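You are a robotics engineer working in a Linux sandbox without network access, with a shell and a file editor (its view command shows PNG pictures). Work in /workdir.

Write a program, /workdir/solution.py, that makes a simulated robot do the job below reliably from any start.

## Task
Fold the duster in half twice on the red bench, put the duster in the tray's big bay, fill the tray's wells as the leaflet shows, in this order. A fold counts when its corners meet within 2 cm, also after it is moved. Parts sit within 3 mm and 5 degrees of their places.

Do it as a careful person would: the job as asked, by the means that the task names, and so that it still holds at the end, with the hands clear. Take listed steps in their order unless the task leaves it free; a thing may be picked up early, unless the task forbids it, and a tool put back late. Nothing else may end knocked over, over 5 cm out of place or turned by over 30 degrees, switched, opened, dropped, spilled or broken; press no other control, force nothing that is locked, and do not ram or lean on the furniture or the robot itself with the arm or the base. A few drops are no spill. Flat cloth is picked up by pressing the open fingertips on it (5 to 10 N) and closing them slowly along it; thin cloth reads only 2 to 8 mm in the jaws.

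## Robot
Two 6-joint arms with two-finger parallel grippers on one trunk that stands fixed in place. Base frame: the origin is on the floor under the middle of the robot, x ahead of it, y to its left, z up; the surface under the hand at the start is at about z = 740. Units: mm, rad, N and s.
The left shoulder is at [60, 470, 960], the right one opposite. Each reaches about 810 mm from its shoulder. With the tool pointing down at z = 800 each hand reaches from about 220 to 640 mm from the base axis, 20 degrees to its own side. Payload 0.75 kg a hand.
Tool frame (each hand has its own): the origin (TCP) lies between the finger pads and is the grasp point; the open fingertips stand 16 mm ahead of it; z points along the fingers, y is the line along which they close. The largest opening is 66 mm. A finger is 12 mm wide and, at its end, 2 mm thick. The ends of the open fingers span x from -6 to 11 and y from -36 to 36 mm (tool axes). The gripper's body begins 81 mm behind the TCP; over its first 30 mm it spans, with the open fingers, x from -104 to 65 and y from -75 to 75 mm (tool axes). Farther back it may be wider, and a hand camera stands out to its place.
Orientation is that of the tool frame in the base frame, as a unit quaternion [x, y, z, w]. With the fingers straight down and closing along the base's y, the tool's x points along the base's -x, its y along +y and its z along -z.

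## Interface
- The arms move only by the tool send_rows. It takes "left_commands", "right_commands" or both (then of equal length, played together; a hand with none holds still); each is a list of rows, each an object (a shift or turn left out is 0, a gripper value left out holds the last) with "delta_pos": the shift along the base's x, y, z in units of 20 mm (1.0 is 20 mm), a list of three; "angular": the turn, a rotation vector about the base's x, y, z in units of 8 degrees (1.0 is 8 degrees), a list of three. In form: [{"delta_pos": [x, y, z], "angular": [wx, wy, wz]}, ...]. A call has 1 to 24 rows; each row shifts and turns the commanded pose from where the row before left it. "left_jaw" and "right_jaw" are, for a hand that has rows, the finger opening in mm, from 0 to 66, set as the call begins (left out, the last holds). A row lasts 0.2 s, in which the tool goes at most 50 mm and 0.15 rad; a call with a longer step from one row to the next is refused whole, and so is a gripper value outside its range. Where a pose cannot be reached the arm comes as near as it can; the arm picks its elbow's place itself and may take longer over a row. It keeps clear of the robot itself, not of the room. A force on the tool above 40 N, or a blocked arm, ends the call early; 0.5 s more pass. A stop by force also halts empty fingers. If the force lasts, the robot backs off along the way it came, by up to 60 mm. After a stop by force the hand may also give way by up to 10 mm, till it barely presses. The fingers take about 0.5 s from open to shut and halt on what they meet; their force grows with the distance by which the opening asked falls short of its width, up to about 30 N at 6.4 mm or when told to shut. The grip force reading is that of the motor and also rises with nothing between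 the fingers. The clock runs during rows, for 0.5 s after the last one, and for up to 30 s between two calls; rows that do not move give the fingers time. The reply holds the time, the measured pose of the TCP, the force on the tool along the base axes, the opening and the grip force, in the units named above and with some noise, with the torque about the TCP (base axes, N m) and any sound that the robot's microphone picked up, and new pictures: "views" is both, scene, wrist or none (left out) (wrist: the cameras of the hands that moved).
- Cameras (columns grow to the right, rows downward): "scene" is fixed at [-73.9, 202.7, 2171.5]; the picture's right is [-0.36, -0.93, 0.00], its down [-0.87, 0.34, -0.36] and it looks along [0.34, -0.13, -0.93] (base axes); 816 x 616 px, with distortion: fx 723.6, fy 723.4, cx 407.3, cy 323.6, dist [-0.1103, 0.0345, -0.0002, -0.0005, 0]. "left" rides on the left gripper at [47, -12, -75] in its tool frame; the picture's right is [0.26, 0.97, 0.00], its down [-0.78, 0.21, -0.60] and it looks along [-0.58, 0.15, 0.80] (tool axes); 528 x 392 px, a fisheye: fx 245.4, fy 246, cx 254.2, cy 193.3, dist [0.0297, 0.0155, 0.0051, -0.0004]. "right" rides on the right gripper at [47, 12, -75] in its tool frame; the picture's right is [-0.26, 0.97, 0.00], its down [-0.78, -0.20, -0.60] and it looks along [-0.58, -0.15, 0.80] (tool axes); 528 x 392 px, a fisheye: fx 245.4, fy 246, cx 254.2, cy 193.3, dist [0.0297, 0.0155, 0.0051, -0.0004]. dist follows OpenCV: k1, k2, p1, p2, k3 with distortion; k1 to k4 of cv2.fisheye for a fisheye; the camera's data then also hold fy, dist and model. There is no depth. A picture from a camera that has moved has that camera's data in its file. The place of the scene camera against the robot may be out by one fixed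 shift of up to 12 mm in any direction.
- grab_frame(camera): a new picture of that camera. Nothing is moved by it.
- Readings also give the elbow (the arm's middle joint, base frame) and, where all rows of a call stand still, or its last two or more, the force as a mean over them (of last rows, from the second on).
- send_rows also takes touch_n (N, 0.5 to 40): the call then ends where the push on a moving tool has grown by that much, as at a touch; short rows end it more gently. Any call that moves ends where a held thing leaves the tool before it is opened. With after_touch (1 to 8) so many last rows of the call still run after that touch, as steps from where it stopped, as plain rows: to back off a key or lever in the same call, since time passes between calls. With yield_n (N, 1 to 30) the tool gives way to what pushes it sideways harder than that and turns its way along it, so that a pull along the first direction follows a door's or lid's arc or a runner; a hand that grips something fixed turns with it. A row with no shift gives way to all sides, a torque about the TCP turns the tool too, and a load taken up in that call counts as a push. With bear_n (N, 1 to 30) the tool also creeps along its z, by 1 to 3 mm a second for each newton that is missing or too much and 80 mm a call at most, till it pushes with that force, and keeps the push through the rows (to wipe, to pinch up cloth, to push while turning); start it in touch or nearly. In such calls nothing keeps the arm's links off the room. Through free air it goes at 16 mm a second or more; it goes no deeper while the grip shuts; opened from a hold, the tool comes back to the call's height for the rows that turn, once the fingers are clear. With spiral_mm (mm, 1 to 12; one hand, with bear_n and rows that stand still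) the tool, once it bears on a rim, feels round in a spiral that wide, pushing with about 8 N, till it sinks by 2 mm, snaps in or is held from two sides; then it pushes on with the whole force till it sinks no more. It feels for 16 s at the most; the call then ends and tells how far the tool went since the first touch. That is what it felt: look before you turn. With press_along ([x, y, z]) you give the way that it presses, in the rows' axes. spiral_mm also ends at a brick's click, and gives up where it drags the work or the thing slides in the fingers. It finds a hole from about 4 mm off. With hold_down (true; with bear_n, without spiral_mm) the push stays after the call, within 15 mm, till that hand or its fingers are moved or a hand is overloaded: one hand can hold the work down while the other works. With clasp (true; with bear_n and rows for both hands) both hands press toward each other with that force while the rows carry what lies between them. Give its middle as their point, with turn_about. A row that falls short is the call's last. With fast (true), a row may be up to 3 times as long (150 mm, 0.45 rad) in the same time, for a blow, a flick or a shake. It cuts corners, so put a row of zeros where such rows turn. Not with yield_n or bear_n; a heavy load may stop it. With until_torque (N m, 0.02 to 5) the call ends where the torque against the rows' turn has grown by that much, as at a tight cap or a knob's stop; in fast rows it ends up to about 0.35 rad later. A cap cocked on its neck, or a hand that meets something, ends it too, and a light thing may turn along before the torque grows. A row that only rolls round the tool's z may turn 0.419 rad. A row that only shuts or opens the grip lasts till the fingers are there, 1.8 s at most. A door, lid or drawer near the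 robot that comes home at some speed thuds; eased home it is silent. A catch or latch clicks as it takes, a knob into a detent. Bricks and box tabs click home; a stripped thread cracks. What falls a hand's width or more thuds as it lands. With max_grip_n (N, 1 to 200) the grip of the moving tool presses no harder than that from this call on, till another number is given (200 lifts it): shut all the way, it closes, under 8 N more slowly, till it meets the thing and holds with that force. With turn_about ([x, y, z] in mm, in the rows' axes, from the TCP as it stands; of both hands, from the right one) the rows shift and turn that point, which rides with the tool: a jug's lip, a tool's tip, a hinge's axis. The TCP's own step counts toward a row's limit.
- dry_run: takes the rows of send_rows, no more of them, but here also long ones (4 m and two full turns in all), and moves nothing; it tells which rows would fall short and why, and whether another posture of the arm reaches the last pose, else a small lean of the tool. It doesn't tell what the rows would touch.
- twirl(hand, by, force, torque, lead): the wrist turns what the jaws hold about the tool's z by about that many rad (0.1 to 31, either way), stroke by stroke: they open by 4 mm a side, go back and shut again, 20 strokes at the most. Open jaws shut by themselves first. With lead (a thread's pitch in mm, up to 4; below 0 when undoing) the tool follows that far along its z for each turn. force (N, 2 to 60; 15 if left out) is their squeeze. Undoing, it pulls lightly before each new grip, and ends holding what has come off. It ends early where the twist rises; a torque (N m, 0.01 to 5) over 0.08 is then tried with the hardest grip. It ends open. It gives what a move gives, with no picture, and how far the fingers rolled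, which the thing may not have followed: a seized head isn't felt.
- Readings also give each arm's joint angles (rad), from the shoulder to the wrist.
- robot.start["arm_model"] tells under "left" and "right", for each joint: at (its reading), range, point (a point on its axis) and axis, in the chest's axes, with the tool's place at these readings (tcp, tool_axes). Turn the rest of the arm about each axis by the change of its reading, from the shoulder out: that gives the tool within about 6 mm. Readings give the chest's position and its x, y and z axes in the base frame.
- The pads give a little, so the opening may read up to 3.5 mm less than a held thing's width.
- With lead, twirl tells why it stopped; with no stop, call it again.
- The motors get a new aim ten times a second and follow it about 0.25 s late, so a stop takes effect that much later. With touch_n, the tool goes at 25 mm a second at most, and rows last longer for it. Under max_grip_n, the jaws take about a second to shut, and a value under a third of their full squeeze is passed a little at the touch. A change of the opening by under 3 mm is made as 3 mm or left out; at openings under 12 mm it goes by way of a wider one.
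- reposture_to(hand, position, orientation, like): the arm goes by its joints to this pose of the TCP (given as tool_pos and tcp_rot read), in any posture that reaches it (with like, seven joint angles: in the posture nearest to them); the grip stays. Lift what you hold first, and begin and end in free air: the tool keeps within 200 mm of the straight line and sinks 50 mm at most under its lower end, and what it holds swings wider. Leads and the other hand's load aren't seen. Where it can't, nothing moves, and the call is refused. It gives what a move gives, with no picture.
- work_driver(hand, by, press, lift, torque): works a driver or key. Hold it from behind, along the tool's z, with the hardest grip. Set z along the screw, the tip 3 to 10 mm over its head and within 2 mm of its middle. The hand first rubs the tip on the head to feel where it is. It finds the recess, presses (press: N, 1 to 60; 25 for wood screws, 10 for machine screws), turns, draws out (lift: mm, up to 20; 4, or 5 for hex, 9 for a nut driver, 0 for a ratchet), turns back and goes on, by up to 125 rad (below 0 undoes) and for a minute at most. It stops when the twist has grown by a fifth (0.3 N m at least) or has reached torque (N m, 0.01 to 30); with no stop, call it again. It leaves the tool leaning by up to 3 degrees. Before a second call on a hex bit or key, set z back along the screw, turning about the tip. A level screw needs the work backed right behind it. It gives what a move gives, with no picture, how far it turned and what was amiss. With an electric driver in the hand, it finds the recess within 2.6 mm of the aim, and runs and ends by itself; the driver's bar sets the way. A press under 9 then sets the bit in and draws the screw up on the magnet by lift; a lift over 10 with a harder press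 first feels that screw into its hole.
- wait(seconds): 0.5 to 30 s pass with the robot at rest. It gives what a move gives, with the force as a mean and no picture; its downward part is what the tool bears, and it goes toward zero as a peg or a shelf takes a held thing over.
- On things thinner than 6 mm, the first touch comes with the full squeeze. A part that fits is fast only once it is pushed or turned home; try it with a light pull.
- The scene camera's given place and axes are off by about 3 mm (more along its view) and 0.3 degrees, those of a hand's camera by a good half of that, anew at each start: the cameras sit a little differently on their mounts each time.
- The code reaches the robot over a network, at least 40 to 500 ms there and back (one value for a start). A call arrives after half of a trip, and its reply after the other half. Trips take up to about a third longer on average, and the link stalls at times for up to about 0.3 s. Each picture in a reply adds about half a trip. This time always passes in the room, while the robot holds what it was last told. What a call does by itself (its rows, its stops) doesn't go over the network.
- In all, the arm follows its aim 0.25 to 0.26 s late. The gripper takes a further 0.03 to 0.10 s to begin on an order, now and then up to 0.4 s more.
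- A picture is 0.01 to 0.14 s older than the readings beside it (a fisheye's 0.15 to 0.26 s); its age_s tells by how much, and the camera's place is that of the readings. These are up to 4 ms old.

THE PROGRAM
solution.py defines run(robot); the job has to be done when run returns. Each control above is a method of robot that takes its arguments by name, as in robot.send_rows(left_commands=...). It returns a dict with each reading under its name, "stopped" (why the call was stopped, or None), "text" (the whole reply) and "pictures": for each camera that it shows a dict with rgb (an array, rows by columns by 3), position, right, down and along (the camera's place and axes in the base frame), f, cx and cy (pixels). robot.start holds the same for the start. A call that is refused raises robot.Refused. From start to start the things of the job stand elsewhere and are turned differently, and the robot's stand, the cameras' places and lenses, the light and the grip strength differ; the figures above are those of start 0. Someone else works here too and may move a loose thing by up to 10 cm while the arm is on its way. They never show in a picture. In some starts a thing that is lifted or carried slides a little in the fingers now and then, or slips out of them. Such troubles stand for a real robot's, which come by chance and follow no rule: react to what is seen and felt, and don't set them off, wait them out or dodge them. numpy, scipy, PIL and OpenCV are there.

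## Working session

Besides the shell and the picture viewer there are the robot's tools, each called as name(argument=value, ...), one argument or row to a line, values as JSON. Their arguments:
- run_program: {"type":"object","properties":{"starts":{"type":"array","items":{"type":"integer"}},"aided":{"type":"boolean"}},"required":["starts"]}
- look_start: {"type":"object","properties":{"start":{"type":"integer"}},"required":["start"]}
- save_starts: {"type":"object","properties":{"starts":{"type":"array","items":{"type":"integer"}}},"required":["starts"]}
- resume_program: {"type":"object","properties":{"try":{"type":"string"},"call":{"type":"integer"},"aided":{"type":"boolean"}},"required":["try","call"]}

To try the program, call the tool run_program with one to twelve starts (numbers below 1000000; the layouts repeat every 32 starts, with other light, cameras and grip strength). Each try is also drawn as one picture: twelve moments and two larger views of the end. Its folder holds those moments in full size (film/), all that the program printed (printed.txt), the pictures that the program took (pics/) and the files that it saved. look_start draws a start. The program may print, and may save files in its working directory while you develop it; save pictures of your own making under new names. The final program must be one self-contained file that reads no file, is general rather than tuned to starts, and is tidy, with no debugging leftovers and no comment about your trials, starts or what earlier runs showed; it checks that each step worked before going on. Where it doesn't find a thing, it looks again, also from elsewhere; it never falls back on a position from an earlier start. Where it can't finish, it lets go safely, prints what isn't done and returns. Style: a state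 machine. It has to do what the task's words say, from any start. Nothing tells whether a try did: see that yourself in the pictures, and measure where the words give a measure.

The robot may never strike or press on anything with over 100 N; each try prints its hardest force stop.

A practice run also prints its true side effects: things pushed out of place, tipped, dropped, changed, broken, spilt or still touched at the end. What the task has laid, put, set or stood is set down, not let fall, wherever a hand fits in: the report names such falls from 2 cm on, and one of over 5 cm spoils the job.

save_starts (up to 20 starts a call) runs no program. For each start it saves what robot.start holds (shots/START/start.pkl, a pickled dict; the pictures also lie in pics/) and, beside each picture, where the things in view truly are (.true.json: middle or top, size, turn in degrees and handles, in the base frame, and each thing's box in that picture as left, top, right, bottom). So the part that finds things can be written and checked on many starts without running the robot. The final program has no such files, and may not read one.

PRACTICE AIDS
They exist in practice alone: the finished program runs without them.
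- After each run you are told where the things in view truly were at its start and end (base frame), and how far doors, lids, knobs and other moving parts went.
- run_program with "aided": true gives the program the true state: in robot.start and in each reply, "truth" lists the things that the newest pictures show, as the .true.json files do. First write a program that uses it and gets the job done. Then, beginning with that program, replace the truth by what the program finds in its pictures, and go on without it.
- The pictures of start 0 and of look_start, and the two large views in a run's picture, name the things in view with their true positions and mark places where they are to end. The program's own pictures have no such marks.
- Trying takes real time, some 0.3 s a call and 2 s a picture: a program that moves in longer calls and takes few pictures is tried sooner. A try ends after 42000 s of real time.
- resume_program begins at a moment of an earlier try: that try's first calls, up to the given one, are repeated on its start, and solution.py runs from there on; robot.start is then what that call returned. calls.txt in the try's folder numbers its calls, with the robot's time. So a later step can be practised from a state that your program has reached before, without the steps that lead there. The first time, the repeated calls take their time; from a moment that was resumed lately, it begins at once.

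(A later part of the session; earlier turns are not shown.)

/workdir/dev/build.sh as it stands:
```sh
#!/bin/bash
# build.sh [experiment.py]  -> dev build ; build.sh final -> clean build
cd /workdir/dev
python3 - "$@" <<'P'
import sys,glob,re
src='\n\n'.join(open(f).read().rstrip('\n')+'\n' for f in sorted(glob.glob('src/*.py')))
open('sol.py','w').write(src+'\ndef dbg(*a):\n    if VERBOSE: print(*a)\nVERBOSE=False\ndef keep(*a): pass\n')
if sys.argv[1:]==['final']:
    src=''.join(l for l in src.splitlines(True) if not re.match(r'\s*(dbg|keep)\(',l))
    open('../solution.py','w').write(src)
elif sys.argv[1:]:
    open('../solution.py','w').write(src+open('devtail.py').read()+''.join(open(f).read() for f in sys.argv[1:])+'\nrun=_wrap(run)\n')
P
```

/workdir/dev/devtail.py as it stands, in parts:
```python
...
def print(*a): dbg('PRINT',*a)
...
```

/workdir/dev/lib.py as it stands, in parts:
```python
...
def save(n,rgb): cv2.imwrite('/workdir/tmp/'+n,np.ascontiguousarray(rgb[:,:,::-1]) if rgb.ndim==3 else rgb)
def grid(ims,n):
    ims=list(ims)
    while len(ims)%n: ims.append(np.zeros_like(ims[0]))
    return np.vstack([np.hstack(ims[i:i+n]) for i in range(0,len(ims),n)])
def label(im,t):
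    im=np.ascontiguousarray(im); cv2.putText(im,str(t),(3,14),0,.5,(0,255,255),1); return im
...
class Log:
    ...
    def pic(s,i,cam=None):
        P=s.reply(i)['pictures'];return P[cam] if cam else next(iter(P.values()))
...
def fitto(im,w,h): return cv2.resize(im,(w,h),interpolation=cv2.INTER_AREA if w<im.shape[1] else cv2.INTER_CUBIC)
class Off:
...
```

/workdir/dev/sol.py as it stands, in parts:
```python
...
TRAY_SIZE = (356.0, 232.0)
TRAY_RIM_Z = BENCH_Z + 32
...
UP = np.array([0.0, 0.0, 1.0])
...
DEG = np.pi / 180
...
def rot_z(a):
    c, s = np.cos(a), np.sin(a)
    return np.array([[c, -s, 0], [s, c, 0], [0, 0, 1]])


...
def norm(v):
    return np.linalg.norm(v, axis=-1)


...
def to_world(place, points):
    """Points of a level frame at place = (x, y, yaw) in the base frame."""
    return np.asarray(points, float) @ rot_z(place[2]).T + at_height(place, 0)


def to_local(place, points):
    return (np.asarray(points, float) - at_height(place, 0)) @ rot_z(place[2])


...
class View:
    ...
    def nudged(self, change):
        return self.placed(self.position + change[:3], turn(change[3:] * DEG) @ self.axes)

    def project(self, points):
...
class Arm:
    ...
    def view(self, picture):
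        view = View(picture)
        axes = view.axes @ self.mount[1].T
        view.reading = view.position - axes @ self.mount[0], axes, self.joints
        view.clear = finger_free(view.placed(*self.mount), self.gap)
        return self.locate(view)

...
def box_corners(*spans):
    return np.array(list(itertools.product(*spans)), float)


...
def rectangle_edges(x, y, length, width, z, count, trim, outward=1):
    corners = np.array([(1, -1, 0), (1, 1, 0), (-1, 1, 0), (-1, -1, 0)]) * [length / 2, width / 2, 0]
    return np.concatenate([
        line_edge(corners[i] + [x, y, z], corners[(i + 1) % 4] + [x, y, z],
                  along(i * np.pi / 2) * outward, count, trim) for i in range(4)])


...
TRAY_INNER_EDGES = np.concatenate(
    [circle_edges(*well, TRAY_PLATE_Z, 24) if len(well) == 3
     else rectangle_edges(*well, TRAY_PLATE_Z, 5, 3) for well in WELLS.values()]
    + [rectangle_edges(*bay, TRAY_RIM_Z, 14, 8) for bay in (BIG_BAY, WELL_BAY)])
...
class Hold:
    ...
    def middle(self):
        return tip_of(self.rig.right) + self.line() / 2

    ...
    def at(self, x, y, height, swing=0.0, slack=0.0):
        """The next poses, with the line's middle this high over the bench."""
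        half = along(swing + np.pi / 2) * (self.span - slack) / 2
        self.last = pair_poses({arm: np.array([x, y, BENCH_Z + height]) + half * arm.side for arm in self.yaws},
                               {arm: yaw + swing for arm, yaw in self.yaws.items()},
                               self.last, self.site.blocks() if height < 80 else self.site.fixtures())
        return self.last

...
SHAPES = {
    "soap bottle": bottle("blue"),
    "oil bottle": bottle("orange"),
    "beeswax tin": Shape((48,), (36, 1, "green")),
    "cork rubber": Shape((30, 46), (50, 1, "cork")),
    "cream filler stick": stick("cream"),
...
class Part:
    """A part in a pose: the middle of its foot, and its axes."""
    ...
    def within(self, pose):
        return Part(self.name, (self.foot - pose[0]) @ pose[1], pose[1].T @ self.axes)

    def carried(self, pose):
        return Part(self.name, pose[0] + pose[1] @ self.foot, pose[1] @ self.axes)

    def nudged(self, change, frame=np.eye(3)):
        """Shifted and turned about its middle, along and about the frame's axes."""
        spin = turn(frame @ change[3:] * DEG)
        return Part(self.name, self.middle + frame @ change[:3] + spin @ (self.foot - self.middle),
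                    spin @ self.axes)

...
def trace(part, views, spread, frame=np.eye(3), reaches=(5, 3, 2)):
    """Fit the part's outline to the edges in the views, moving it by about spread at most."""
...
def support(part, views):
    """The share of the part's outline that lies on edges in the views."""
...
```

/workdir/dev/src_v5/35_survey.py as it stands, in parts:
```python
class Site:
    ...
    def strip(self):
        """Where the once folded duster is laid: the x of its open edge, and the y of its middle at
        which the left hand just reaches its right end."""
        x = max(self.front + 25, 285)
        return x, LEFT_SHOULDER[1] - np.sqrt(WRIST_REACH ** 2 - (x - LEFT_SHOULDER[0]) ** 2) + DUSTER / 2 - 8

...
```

```bash
cd /workdir/dev && cat > v8.py <<'E'
# v8.py run start:idx ... zoomed crop round the fingertips (upright)
import sys
from lib import *
ims=[]
for a in sys.argv[2:]:
    st,ii=a.split(':');l=Log(sys.argv[1],st)
    for i in map(int,ii.split(',')):
        im=l.pic(i)['rgb'];ims.append(label(fitto(im[60:270,130:390],520,420),f'{st}:{i}'))
save('a.png',grid(ims,3))
E
python3 v8.py 050 54:496,509,523,579 37:632,676 2>&1 | tail -3; grep -n "off \[" ../runs/050_start37/log.txt | awk -F'[][]' '{printf $2" "}'; sed -n '/^def snap/,/^def /p' src/30_world.py
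```

```text
    P=s.reply(i)['pictures'];return P[cam] if cam else next(iter(P.values()))
                                                       ~~~~^^^^^^^^^^^^^^^^^^
StopIteration
355 357 359 361 363 399 401 403 405 441 443 445 447 449 487 489 491 493 495 533 535 537 539 543 545 547 549 554 556 558 560 565 567 569 571 576 578 580 582 584 586 590 592 594 596 598 600 638 640 642 644 681 683 685 687 689 691 695 697 699 701 703 705 709 711 713 715 717 719 724 726 728 730 732 734 738 740 742 744 746 748 752 754 756 758 760 762 767 769 771 773 775 777 781 783 785 787 789 791 795 797 799 801 803 805 810 812 814 816 818 820 824 826 828 830 832 834 838 840 842 844 846 848 def snap(view, image, edges, reach, least):
    """Find, within reach pixels of each edge sample, where the image rises along its normal
    (or, in a colour image, changes).

    Returns which samples were found, and their pixels and image normals.
    """
    start = view.project(edges[:, 0])
    way = unit(view.project(edges[:, 0] + edges[:, 1]) - start)
    normal = np.c_[way[:, 1], -way[:, 0]]
    normal *= np.sign((normal * (view.project(edges[:, 0] + edges[:, 2]) - start)).sum(1))[:, None]
    steps = np.arange(-reach - 1.5, reach + 1.6, 0.5)
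    line = start[:, None] + normal[:, None] * steps[:, None]
    profile = sum(sample(image, line + k * way[:, None], cv2.INTER_CUBIC) for k in (-1.2, 0, 1.2)) / 3
    clear = sample(view.clear, line, cv2.INTER_NEAREST)[:, 2:-2]
    rise, steps = profile[:, 4:] - profile[:, :-4], steps[2:-2]
    if image.ndim == 3:
        rise = norm(rise - 0.5 * rise.mean(-1, keepdims=True))
    best = np.argmax((rise * clear * np.exp(-0.5 * (steps / reach) ** 2))[:, 1:-1], 1) + 1
    each = np.arange(len(best))
    before, peak, after = rise[each, best - 1], rise[each, best], rise[each, best + 1]
    shift = steps[best] + 0.25 * np.clip(
        (before - after) / np.minimum(before - 2 * peak + after, -1e-6), -2, 2)
    found = (clear[each, best] > 0) & (clear[:, len(steps) // 2] > 0) & (peak > least)
    return found, (start + normal * shift[:, None])[found], normal[found]


def improve(blocks, x, mean, spread, scale, steps=1):
```

```bash
cd /workdir/dev && python3 v8.py 050 54:499,509,511,579 37:681,691
```

```text
(no output)
```

View /workdir/tmp/a.png

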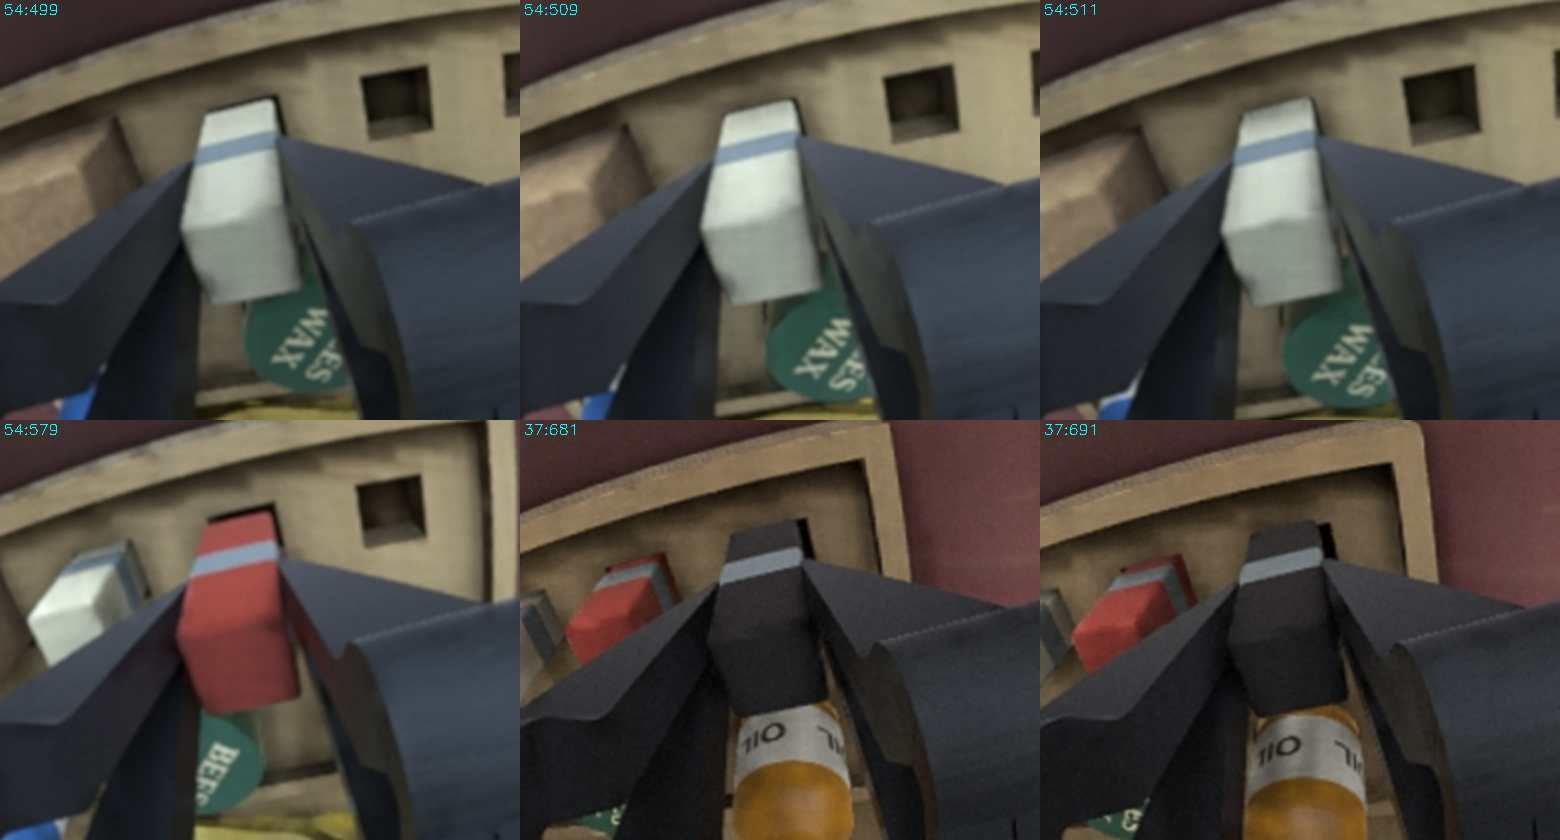

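```bash
cd /workdir/dev && cat src/35_survey.py; sed -n '/^def improve/,/^def find_bench/p' src/30_world.py | head -40; sed -n '/^def find_tray/,/^def [a-eg-z]/p' src/30_world.py; python3 - <<'E'
from lib import *
l=Log(50,54);print(l.L[499][2]['truth'])
E
```

```text
class Site:
    """Where the bench, the tray and the parts are."""

    def __init__(self, bench, tray):
        self.bench, self.tray = bench, tray
        self.parts = {}
        self.filled = []

    def on_bench(self, x, y, z=BENCH_Z):
        return to_world(self.bench, (x, y, z))

    def on_tray(self, x, y, z=TRAY_PLATE_Z):
        return to_world(self.tray, (x, y, z))

    @property
    def front(self):
        """The x of the bench's near edge."""
        return self.on_bench(-BENCH_SIZE[0] / 2, -self.bench[1])[0]

    @property
    def lane(self):
        """The y at which the duster is worked on: beside the tray, where both hands reach."""
        return max(45.0, to_world(self.tray, TRAY_OUTER_EDGES[:, 0])[:, 1].max() + DUSTER / 2 + 20)

    @property
    def hem(self):
        """The x at which the duster's near hem is laid: on the bench and clear of the robot."""
        return max(self.front + 25, 312.0)

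    @property
    def strip_y(self):
        """Where the once folded duster is laid for both hands to reach its right end."""
        return 200 - 0.4 * self.hem

    def floor(self, p):
        """The height of the surface under a place."""
        p = to_local(self.tray, p)
        if outside_by(p, *BIG_BAY) < 0:
            return TRAY_FLOOR_Z
        return TRAY_PLATE_Z if outside_by(p, 0, 0, *TRAY_SIZE) < 0 else BENCH_Z

    def fixtures(self):
        """The tray, and the space behind it, where the leaflet slopes back."""
        return [Block(self.tray, TRAY_SIZE, TRAY_RIM_Z, BIG_BAY)] + [
            Block((*self.on_tray(420 + back, 0)[:2], self.tray[2]), (400, 660), BENCH_Z + top)
            for back, top in ((0, 100), (25, 190), (50, 285))]

    def blocks(self, but=None):
        return self.fixtures() + [part.block() for name, part in self.parts.items() if name != but]


def take_views(rig, poses):
    poses = {arm: [pose] for arm, pose in poses.items() if pose is not None}
    if poses:
        rig.move(poses, speed=220, rest=2)
    return [(arm, rig.look(arm)) for arm in poses]


def calibration_tour(rig, site):
    """Pairs of poses, spread over where the hands will work, that face the landmarks."""
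    wells, bay = site.on_tray(-110, 0), site.on_tray(30, 0)
    near_left, far_left = site.on_bench(-300, 600), site.on_bench(300, 600)
    middle = site.on_bench(-330, 0)
    left = [((-250, 130, 930), wells), ((-120, 200, 1010), wells), ((-240, 420, 920), near_left),
            ((-80, 480, 920), near_left), ((60, 440, 930), far_left), ((-40, 260, 900), middle),
            ((-290, 300, 900), middle), ((-300, 560, 900), far_left), ((0, 300, 900), far_left)]
    right = [((-150, -110, 880), wells), ((-40, -100, 880), wells), ((-170, 0, 840), wells),
             ((-130, 90, 850), wells), ((-160, 230, 890), wells), ((-30, 250, 900), wells),
             ((20, 60, 870), wells), ((-190, 60, 960), bay), ((-140, 340, 920), bay)]
    for (a, a_target), (b, b_target) in zip(left, right):
        yield {rig.left: rig.left.gazing(site.on_bench(*a), a_target),
               rig.right: rig.right.gazing(site.on_tray(*b), b_target)}


def survey(rig):
    """Find the bench and the tray and calibrate the arms against them."""
    views = []
    for rounds in ([(370, 270, -45), (340, 440, 20)], [(440, 230, 0), (300, 350, -80)]):
        for x, y, yaw in rounds:
            views += take_views(rig, {arm: arm.eased(np.array([x, arm.side * y, 1040.0]),
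                                                     arm.side * yaw * DEG) for arm in rig.arms})
        views += take_views(rig, {arm: arm.rest for arm in rig.arms})
        scene = rig.overview()
        seen = [scene, scene] + [view for _, view in views]
        site = Site(find_bench(seen), find_tray(seen))
        dbg("coarse", site.bench, site.tray)
        if site.bench is None or site.tray is None:
            continue
        for poses in calibration_tour(rig, site):
            views += take_views(rig, poses)
        site.bench, site.tray, misses = calibrate(rig, scene, views, site.bench, site.tray)
        dbg("fine", site.bench, site.tray, misses * 10, rig.scene_error, rig.left.error, rig.right.error)
        keep("calib", site.bench, site.tray, rig.scene_error, rig.left.error, rig.right.error)
        if np.percentile(misses, 75) < 0.6:
            return site, [arm.locate(view) for arm, view in views]
    raise Trouble("the bench and the tray were not found")
def improve(blocks, x, mean, spread, scale, steps=1):
    """Robust Gauss-Newton steps. Each block is (indices of x, residuals of these values)."""
    x = np.array(x, float)
    for _ in range(steps):
        matrix, vector = np.diag(1 / spread ** 2), (x - mean) / spread ** 2
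        for indices, residuals in blocks:
            now = residuals(x[indices])
            slopes = np.array([(residuals(x[indices] + step) - now) / step.sum()
                               for step in np.diag(spread[indices] * 1e-3)])
            weighted = slopes / (1 + (now / scale) ** 2)
            matrix[np.ix_(indices, indices)] += weighted @ slopes.T
            vector[indices] += weighted @ now
        x -= np.linalg.solve(matrix, vector)
    return x


# ---------------------------------------------------------------- bench, tray and calibration

class Grid:
    """A level raster over the bench; rows run along x and columns along y."""

    def __init__(self, xs, ys, step):
        self.origin, self.step = np.array([xs[0], ys[0]], float), step
        self.xy = np.stack(np.meshgrid(np.arange(*xs, step), np.arange(*ys, step), indexing="ij"), -1)

    def points(self, z):
        return np.dstack([self.xy, np.full(self.xy.shape[:2], z)])

    def cell(self, points):
        """(column, row) of points, as pixels of an image on this grid."""
        return ((np.asarray(points)[..., :2] - self.origin) / self.step)[..., ::-1]

    def place(self, cells):
        return self.origin + np.asarray(cells, float)[..., ::-1] * self.step


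def match_shape(grid, evidence, shape, radius, yaws):
    """The best score and place (x, y, yaw) of a weight pattern shape(local points)."""
    patch = Grid((-radius, radius + 1), (-radius, radius + 1), grid.step).points(0)
    best = -np.inf, None
def find_tray(views):
    """The place of the tray, which lies with its wells toward the robot, or None."""
    def shape(p):
        out = outside_by(p, 0, 0, *TRAY_SIZE)
        return np.where(out < 0, 0.3 + 0.7 * (out > -24), -1.0 * (out < 24))

    grid = Grid((150, 1100), (-900, 900), 4)
    points = grid.points(TRAY_PLATE_Z - 6)
    evidence = 0.7 * colour_evidence(views, points, is_wood) - 0.3 * colour_evidence(views, points, is_bench)
    score, place = match_shape(grid, evidence, shape, 244, np.arange(-90, 90, 2) * DEG)
    dbg("tray score", score)
    return place if score > 0.35 else None


def edge_images(view):
[{'name': 'duster', 'centre': [537.0, -273.0, 753.0], 'corners': [[446.0, -328.0, 760.0], [593.0, -362.0, 768.0], [633.0, -220.0, 760.0], [476.0, -175.0, 751.0]], 'top_z': 776.0, 'own_corners': [[476.0, -175.0, 751.0], [498.0, -181.0, 757.0], [483.0, -187.0, 756.0], [485.0, -193.0, 764.0]], 'lies_open': 0.25}, {'name': 'red bench', 'top': [590.0, 50.0, 740.0], 'size': [1280.0, 680.0], 'yaw': -90.0}, {'name': "tray's big bay", 'top': [531.0, -255.0, 748.0], 'size': [212.0, 210.0], 'yaw': -90.0}, {'name': 'oil bottle', 'centre': [388.0, -187.0, 793.0], 'size': [36.0, 36.0, 90.0], 'yaw': 25.0, 'tilt': 0, 'foot_top_z': [748.0, 838.0]}, {'name': 'beeswax tin', 'centre': [389.0, -254.0, 766.0], 'size': [50.0, 50.0, 36.0], 'yaw': -40.0, 'tilt': 0, 'foot_top_z': [748.0, 784.0]}, {'name': 'soap bottle', 'centre': [389.0, -322.0, 793.0], 'size': [36.0, 36.0, 90.0], 'yaw': 132.0, 'tilt': 0, 'foot_top_z': [748.0, 838.0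]}, {'name': 'cream filler stick', 'centre': [321.0, -262.0, 802.0], 'size': [18.0, 18.0, 56.0], 'yaw': 90.0, 'tilt': 2, 'foot_top_z': [774.0, 831.0]}, {'name': 'cork rubber', 'centre': [323.0, -321.0, 773.0], 'size': [46.0, 30.0, 50.0], 'yaw': 90.0, 'tilt': 0, 'foot_top_z': [748.0, 798.0]}, {'name': 'wooden kit tray', 'centre': [468.0, -255.0, 756.0], 'size': [232.0, 356.0, 32.0], 'yaw': -90.0, 'tilt': 0, 'foot_top_z': [740.0, 772.0]}]
```

```bash
cd /workdir/dev && cat > r9.py <<'E'
# sudden moves of things (truth) in a run
import sys
from lib import *
for d in sorted(glob.glob(f'/workdir/runs/{sys.argv[1]}_start*')):
    st=d.split('start')[1]
    try: l=Log(sys.argv[1],st)
    except Exception: continue
    last={};out=[]
    for i,x in enumerate(l.L):
        t=x[2].get('truth') or []
        for t in (t['things'] if isinstance(t,dict) else t):
            if 'centre' in t and t['name']!='duster':
                c=np.array(t['centre']);n=t['name']
                if n=='wooden kit tray' and n in last and np.linalg.norm(c-last[n])>4: out.append(f"{i}:{(c-last[n])[:2].astype(int).tolist()}y{t['yaw']:.0f}")
                last[n]=c
    print(st,*out)
E
python3 r9.py 050;python3 r9.py 053 | tr '\n' ' '; grep -n "" ../runs/050_start50/log.txt | sed -n '/STATE seat cork/,/blocked/p' | cut -d: -f2- | cut -c1-120 | head -12
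```

```text
36 456:[0, -8]y-89 719:[-5, 2]y-88 754:[-4, 1]y-87
37
38
39 622:[-5, 0]y-91
40
41
42 456:[-10, -4]y-92 590:[-4, -2]y-92 696:[4, -3]y-93 783:[1, -5]y-91
50
53
54
0 1 10 12 15 2 22 24 3 4 8 9 [477] STATE seat cork rubber call 477 t 780
[479] tray score 0.38
[479] tray check [ 18.4 -25.3   0.1]
[481]    tray [ 511.5 -387.7   -0.2    0.9] 125 114
[483]    tray [ 508.  -379.2    5.7   -2.7] 93 48
[486] find cork rubber 0.85 0.69 [379.5 -18.1 740. ] 0 125
[488] find cork rubber 0.88 0.67 [379.7 -18.  740. ] 0 125
[491] grasp cork rubber right 45.20 46.00 [-0.2 -0.6 -0.8] 34.57 0.00
[492] carry 6 [14, 14, 14, 14, 14, 14, 14, 14, 14, 14, 42, 56, 56, 56, 42, 42, 42, 42, 42, 42, 42, 42]
[494]    tray [ 506.1 -377.4    7.3    1.5] 51 25
[494]    off [-0.   0.2 12. ] [ 0.2 -0.2 -2.1] held [-2.1  0.7 44.5] [  1.7  -0.6 -57.3] 1.55
[494]    TOFF [  3. -34.  16.] -89.00
```

```bash
cd /workdir/dev && sed -n '/^def rectangle_edges/,/^TRAY_/p' src/30_world.py | head -24; cat > p1.py <<'E'
# dataset of held parts over their wells: python3 p1.py run
import sys,re,pickle,sol
from lib import *
from sol import *
def vec(s): return np.array([float(x) for x in re.findall(r'-?\d+\.?\d*(?:e-?\d+)?',s)])
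def data(run,most=10):
  for d in sorted(glob.glob(f'/workdir/runs/{run}_start*')):
    st=d.split('start')[1];o=None;n=99
    for l in open(d+'/log.txt'):
        if not l.startswith('[') or ' ' not in l: continue
        i,l=l.split(' ',1);i=int(i[1:-1]);l=l.strip()
        if l.startswith('STATE'): seat=l.startswith('STATE seat');name=l.split(' call')[0][11:]
        if l.startswith('find') and seat and '[' in l: v=vec(l);part=Part(name,v[2:5],rot_z((v[6]-90)*DEG))
        if l.startswith('grasp') and seat:
            o=o or Off(run,st);o.at(i);R=o.rig.right;held=part.within((R.p,R.axes));held=held.nudged(np.r_[0,-held.middle[1],0,0,0,0]);n=0
            first=o.view(i+1) if o.l.L[i+1][2]['pictures'] else None;grasp={}
        if l.startswith('tray ['): tray=vec(l)[:4]/[1,1,57.3,1]
        if l.startswith('off') and n<most:
            n+=1;T={t['name']:t for t in o.l.L[i][2]['truth']}
            if name in T: yield dict(st=st,i=i,n=n,name=name,held=held,first=first,view=o.view(i),tray=tray,T=T,site=o.site,grasp=grasp)
E
cat > p2.py <<'E'
from p1 import *
def chamfer(sh,c):
    if not hasattr(sh,'p0'): sh.p0=sh.pieces
    if sh.round: return
    a,b=np.array(sh.size)/2;h=sh.height
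    sh.pieces=[np.r_[box_corners((-a,a),(-b+c,b-c),(c,h-c)),box_corners((-a+c,a-c),(-b,b),(c,h-c)),box_corners((-a+c,a-c),(-b+c,b-c),(0,h))]]
D=[d for d in data('050',5) if not (d['st']=='50' and 'cork' in d['name'])]
for c,sp in ((0,(2,1,1.5,1,4,2)),(1,(2,1,1.5,1,4,2)),(1.6,(2,1,1.5,1,4,2)),(1,(2,1,.1,1,.3,2))):
    for sh in SHAPES.values(): chamfer(sh,c+1e-3)
    R={}
    for d in D:
        v=d['view'];p=trace(d['held'].carried(v.tool),[v],sp,v.tool[1],(9,6,4,2));T=d['T'];t=T['wooden kit tray']
        m=to_local(d['tray'],p.middle)-UP*d['tray'][3];tr=to_local([*t['centre'][:2],d['tray'][2]],np.array(T[d['name']]['centre']));h=p.within(v.tool)
        R.setdefault(d['name'],[]).append(np.r_[m-tr,h.foot-d['held'].foot,(h.axes[0,2]-d['held'].axes[0,2])/DEG,support(p,[v])*10])
    print(c,sp)
    for n,r in R.items(): print('  %6s'%n[:5],len(r),np.median(r,0).round(1),(1.5*np.median(abs(r-np.median(r,0)),0)).round(1))
E
./build.sh; time python3 p2.py
```

```text
def rectangle_edges(x, y, length, width, z, count, trim, outward=1):
    corners = np.array([(1, -1, 0), (1, 1, 0), (-1, 1, 0), (-1, -1, 0)]) * [length / 2, width / 2, 0]
    return np.concatenate([
        line_edge(corners[i] + [x, y, z], corners[(i + 1) % 4] + [x, y, z],
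                  along(i * np.pi / 2) * outward, count, trim) for i in range(4)])


def circle_edges(x, y, diameter, z, count):
    normals = np.array([along(a) for a in np.arange(count) * 2 * np.pi / count])
    return np.stack([normals * diameter / 2 + [x, y, z], np.cross(UP, normals), normals], 1)


BENCH_EDGES = rectangle_edges(0, 0, *BENCH_SIZE, BENCH_Z, 70, 10, outward=-1)
TRAY_OUTER_EDGES = rectangle_edges(0, 0, *TRAY_SIZE, TRAY_RIM_Z, 20, 8, outward=-1)
0 (2, 1, 1.5, 1, 4, 2)
   beesw 36 [-0.2  0.4  0.5  0.2  0.2 -0.8  1.1  8.7] [0.5 0.6 0.4 0.3 0.3 0.5 1.1 0.4]
   soap  43 [ 0.5  0.  -0.5 -0.6 -0.1  0.3 -0.2  8.4] [0.3 0.7 0.5 0.8 0.4 0.3 0.3 0.3]
   oil b 37 [ 0.7 -0.3 -0.5 -0.7 -0.2  0.4 -0.2  8.1] [0.5 0.7 0.5 0.5 0.5 0.3 0.3 0.2]
   cork  32 [ 1.1  0.4 -2.7 -1.1 -0.1  2.3 -0.4  8.9] [0.6 0.9 0.4 0.7 0.4 1.  0.3 0.3]
   cream 35 [ 0.8  2.3 -1.  -0.3  0.3  0.7  0.2  9.1] [0.6 1.1 0.8 0.8 0.4 0.4 0.3 0.3]
   red f 19 [ 3.   1.5 -1.4 -0.8  0.2  0.9  0.6  9. ] [1.6 1.  0.6 0.4 0.4 0.6 0.4 0.4]
   black 10 [ 3.3  0.5 -0.2 -0.4  0.8 -0.1  0.4  8.1] [0.6 0.7 0.8 0.8 0.8 0.8 0.8 1. ]
1 (2, 1, 1.5, 1, 4, 2)
   beesw 36 [-0.2  0.4  0.5  0.2  0.2 -0.8  1.1  8.7] [0.5 0.6 0.4 0.3 0.3 0.5 1.1 0.4]
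   soap  43 [ 0.5  0.  -0.5 -0.6 -0.1  0.3 -0.2  8.4] [0.3 0.7 0.5 0.8 0.4 0.3 0.3 0.3]
   oil b 37 [ 0.7 -0.3 -0.5 -0.7 -0.2  0.4 -0.2  8.1] [0.5 0.7 0.5 0.5 0.5 0.3 0.3 0.2]
   cork  32 [ 0.2  0.5 -0.7 -0.3 -0.   0.3 -0.3  9. ] [0.5 0.9 0.4 0.8 0.5 0.8 0.3 0.3]
   cream 35 [ 0.5  2.   0.2  0.5  0.2 -0.3 -0.5  9.4] [0.5 1.1 0.7 0.9 0.5 0.7 0.4 0.2]
   red f 19 [ 2.6  0.8 -0.3 -0.1  0.1 -0.2 -0.2  9.1] [1.5 1.1 0.6 0.4 0.3 0.7 0.4 0.3]
   black 10 [ 3.5  0.1 -0.2 -0.   0.6 -0.1 -1.   8.5] [0.5 0.7 0.6 0.6 0.6 0.2 0.7 0.6]
1.6 (2, 1, 1.5, 1, 4, 2)
   beesw 36 [-0.2  0.4  0.5  0.2  0.2 -0.8  1.1  8.7] [0.5 0.6 0.4 0.3 0.3 0.5 1.1 0.4]
   soap  43 [ 0.5  0.  -0.5 -0.6 -0.1  0.3 -0.2  8.4] [0.3 0.7 0.5 0.8 0.4 0.3 0.3 0.3]
   oil b 37 [ 0.7 -0.3 -0.5 -0.7 -0.2  0.4 -0.2  8.1] [0.5 0.7 0.5 0.5 0.5 0.3 0.3 0.2]
   cork  32 [-0.3  0.4  0.5  0.2 -0.  -0.9 -0.3  9.1] [0.5 0.9 0.4 0.8 0.5 0.6 0.2 0.2]
   cream 35 [ 0.3  1.9  0.8  1.   0.2 -1.  -1.   9.3] [0.6 1.1 0.7 0.9 0.5 0.7 0.4 0.3]
   red f 19 [ 2.6  0.7  0.4  0.4 -0.2 -0.8 -0.8  9.1] [1.5 1.1 0.4 0.4 0.4 0.4 0.5 0.2]
   black 10 [ 3.6 -0.1  0.4  0.4  0.5 -0.6 -1.8  8.7] [0.5 0.6 0.6 0.5 0.3 0.2 1.  0.2]
1 (2, 1, 0.1, 1, 0.3, 2)
   beesw 36 [ 0.3  0.2 -0.2 -0.1  0.2 -0.1 -0.1  7.3] [0.5 0.4 0.4 0.3 0.4 0.  0.1 1.1]
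   soap  43 [ 0.3  0.  -0.3 -0.5 -0.1  0.  -0.   8.3] [0.4 0.6 0.6 0.7 0.4 0.  0.2 0.3]
   oil b 37 [ 0.3 -0.2 -0.2 -0.5 -0.   0.  -0.1  7.7] [0.8 0.6 0.8 0.5 0.7 0.  0.2 0.4]
   cork  32 [ 0.3  0.6 -0.5 -0.3 -0.   0.  -0.   8.4] [0.7 1.  0.8 0.9 0.4 0.1 0.1 1.1]
   cream 35 [ 0.3  2.  -0.4  0.4  0.2 -0.  -0.1  8.9] [0.8 1.1 0.6 0.7 0.5 0.  0.  0.5]
   red f 19 [ 2.8  0.9 -0.4 -0.1 -0.1 -0.  -0.1  9. ] [1.4 1.1 0.2 0.5 0.3 0.  0.  0.4]
   black 10 [ 3.4  0.2 -0.2 -0.2  0.6 -0.  -0.1  7.9] [0.6 0.7 0.3 0.5 0.5 0.  0.  0.9]
real	0m20.107s
user	0m16.469s
sys	0m1.437s
```

```bash
cd /workdir/dev && cat > p3.py <<'E'
from p1 import *
W={('54',509),('54',579),('37',681),('37',535)}
ims=[]
for d in data('050',7):
    if (d['st'],d['i']) in W:
        v=d['view'];im=cv2.resize(np.uint8(np.clip(v.rgb*1.5,0,255)),None,fx=1.5,fy=1.5,interpolation=cv2.INTER_CUBIC)
        model = np.r_[TRAY_INNER_EDGES, rectangle_edges(0, 0, *TRAY_SIZE, TRAY_RIM_Z, 40, 5, outward=-1)]
        for p in v.project(to_world(d['tray'],model[:,0])+UP*d['tray'][3]):
            if abs(p).max()<1e3: cv2.circle(im,tuple(np.int32((p*1.5+.25)*16)),20,(0,255,255),-1,cv2.LINE_AA,4)
        print(d['st'],d['i'],d['tray']*[1,1,57.3,1],d['T']['wooden kit tray'])
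        ims.append(label(im[:480],f"{d['st']}:{d['i']}"))
save('a.png',grid(ims,2))
E
python3 p3.py
```

```text
37 535 [ 524.7 -306.5   -0.6    0.4] {'name': 'wooden kit tray', 'centre': [518.0, -305.0, 756.0], 'size': [232.0, 356.0, 32.0], 'yaw': -90.0, 'tilt': 0, 'foot_top_z': [740.0, 772.0]}
37 681 [ 521.3 -305.2    0.3   -0.1] {'name': 'wooden kit tray', 'centre': [517.0, -306.0, 756.0], 'size': [232.0, 356.0, 32.0], 'yaw': -90.0, 'tilt': 0, 'foot_top_z': [740.0, 772.0]}
54 509 [ 467.2 -256.9   -1.2    0.5] {'name': 'wooden kit tray', 'centre': [468.0, -255.0, 756.0], 'size': [232.0, 356.0, 32.0], 'yaw': -90.0, 'tilt': 0, 'foot_top_z': [740.0, 772.0]}
54 579 [ 466.4 -254.4   -0.2    0.1] {'name': 'wooden kit tray', 'centre': [468.0, -255.0, 756.0], 'size': [232.0, 356.0, 32.0], 'yaw': -90.0, 'tilt': 0, 'foot_top_z': [740.0, 772.0]}
```

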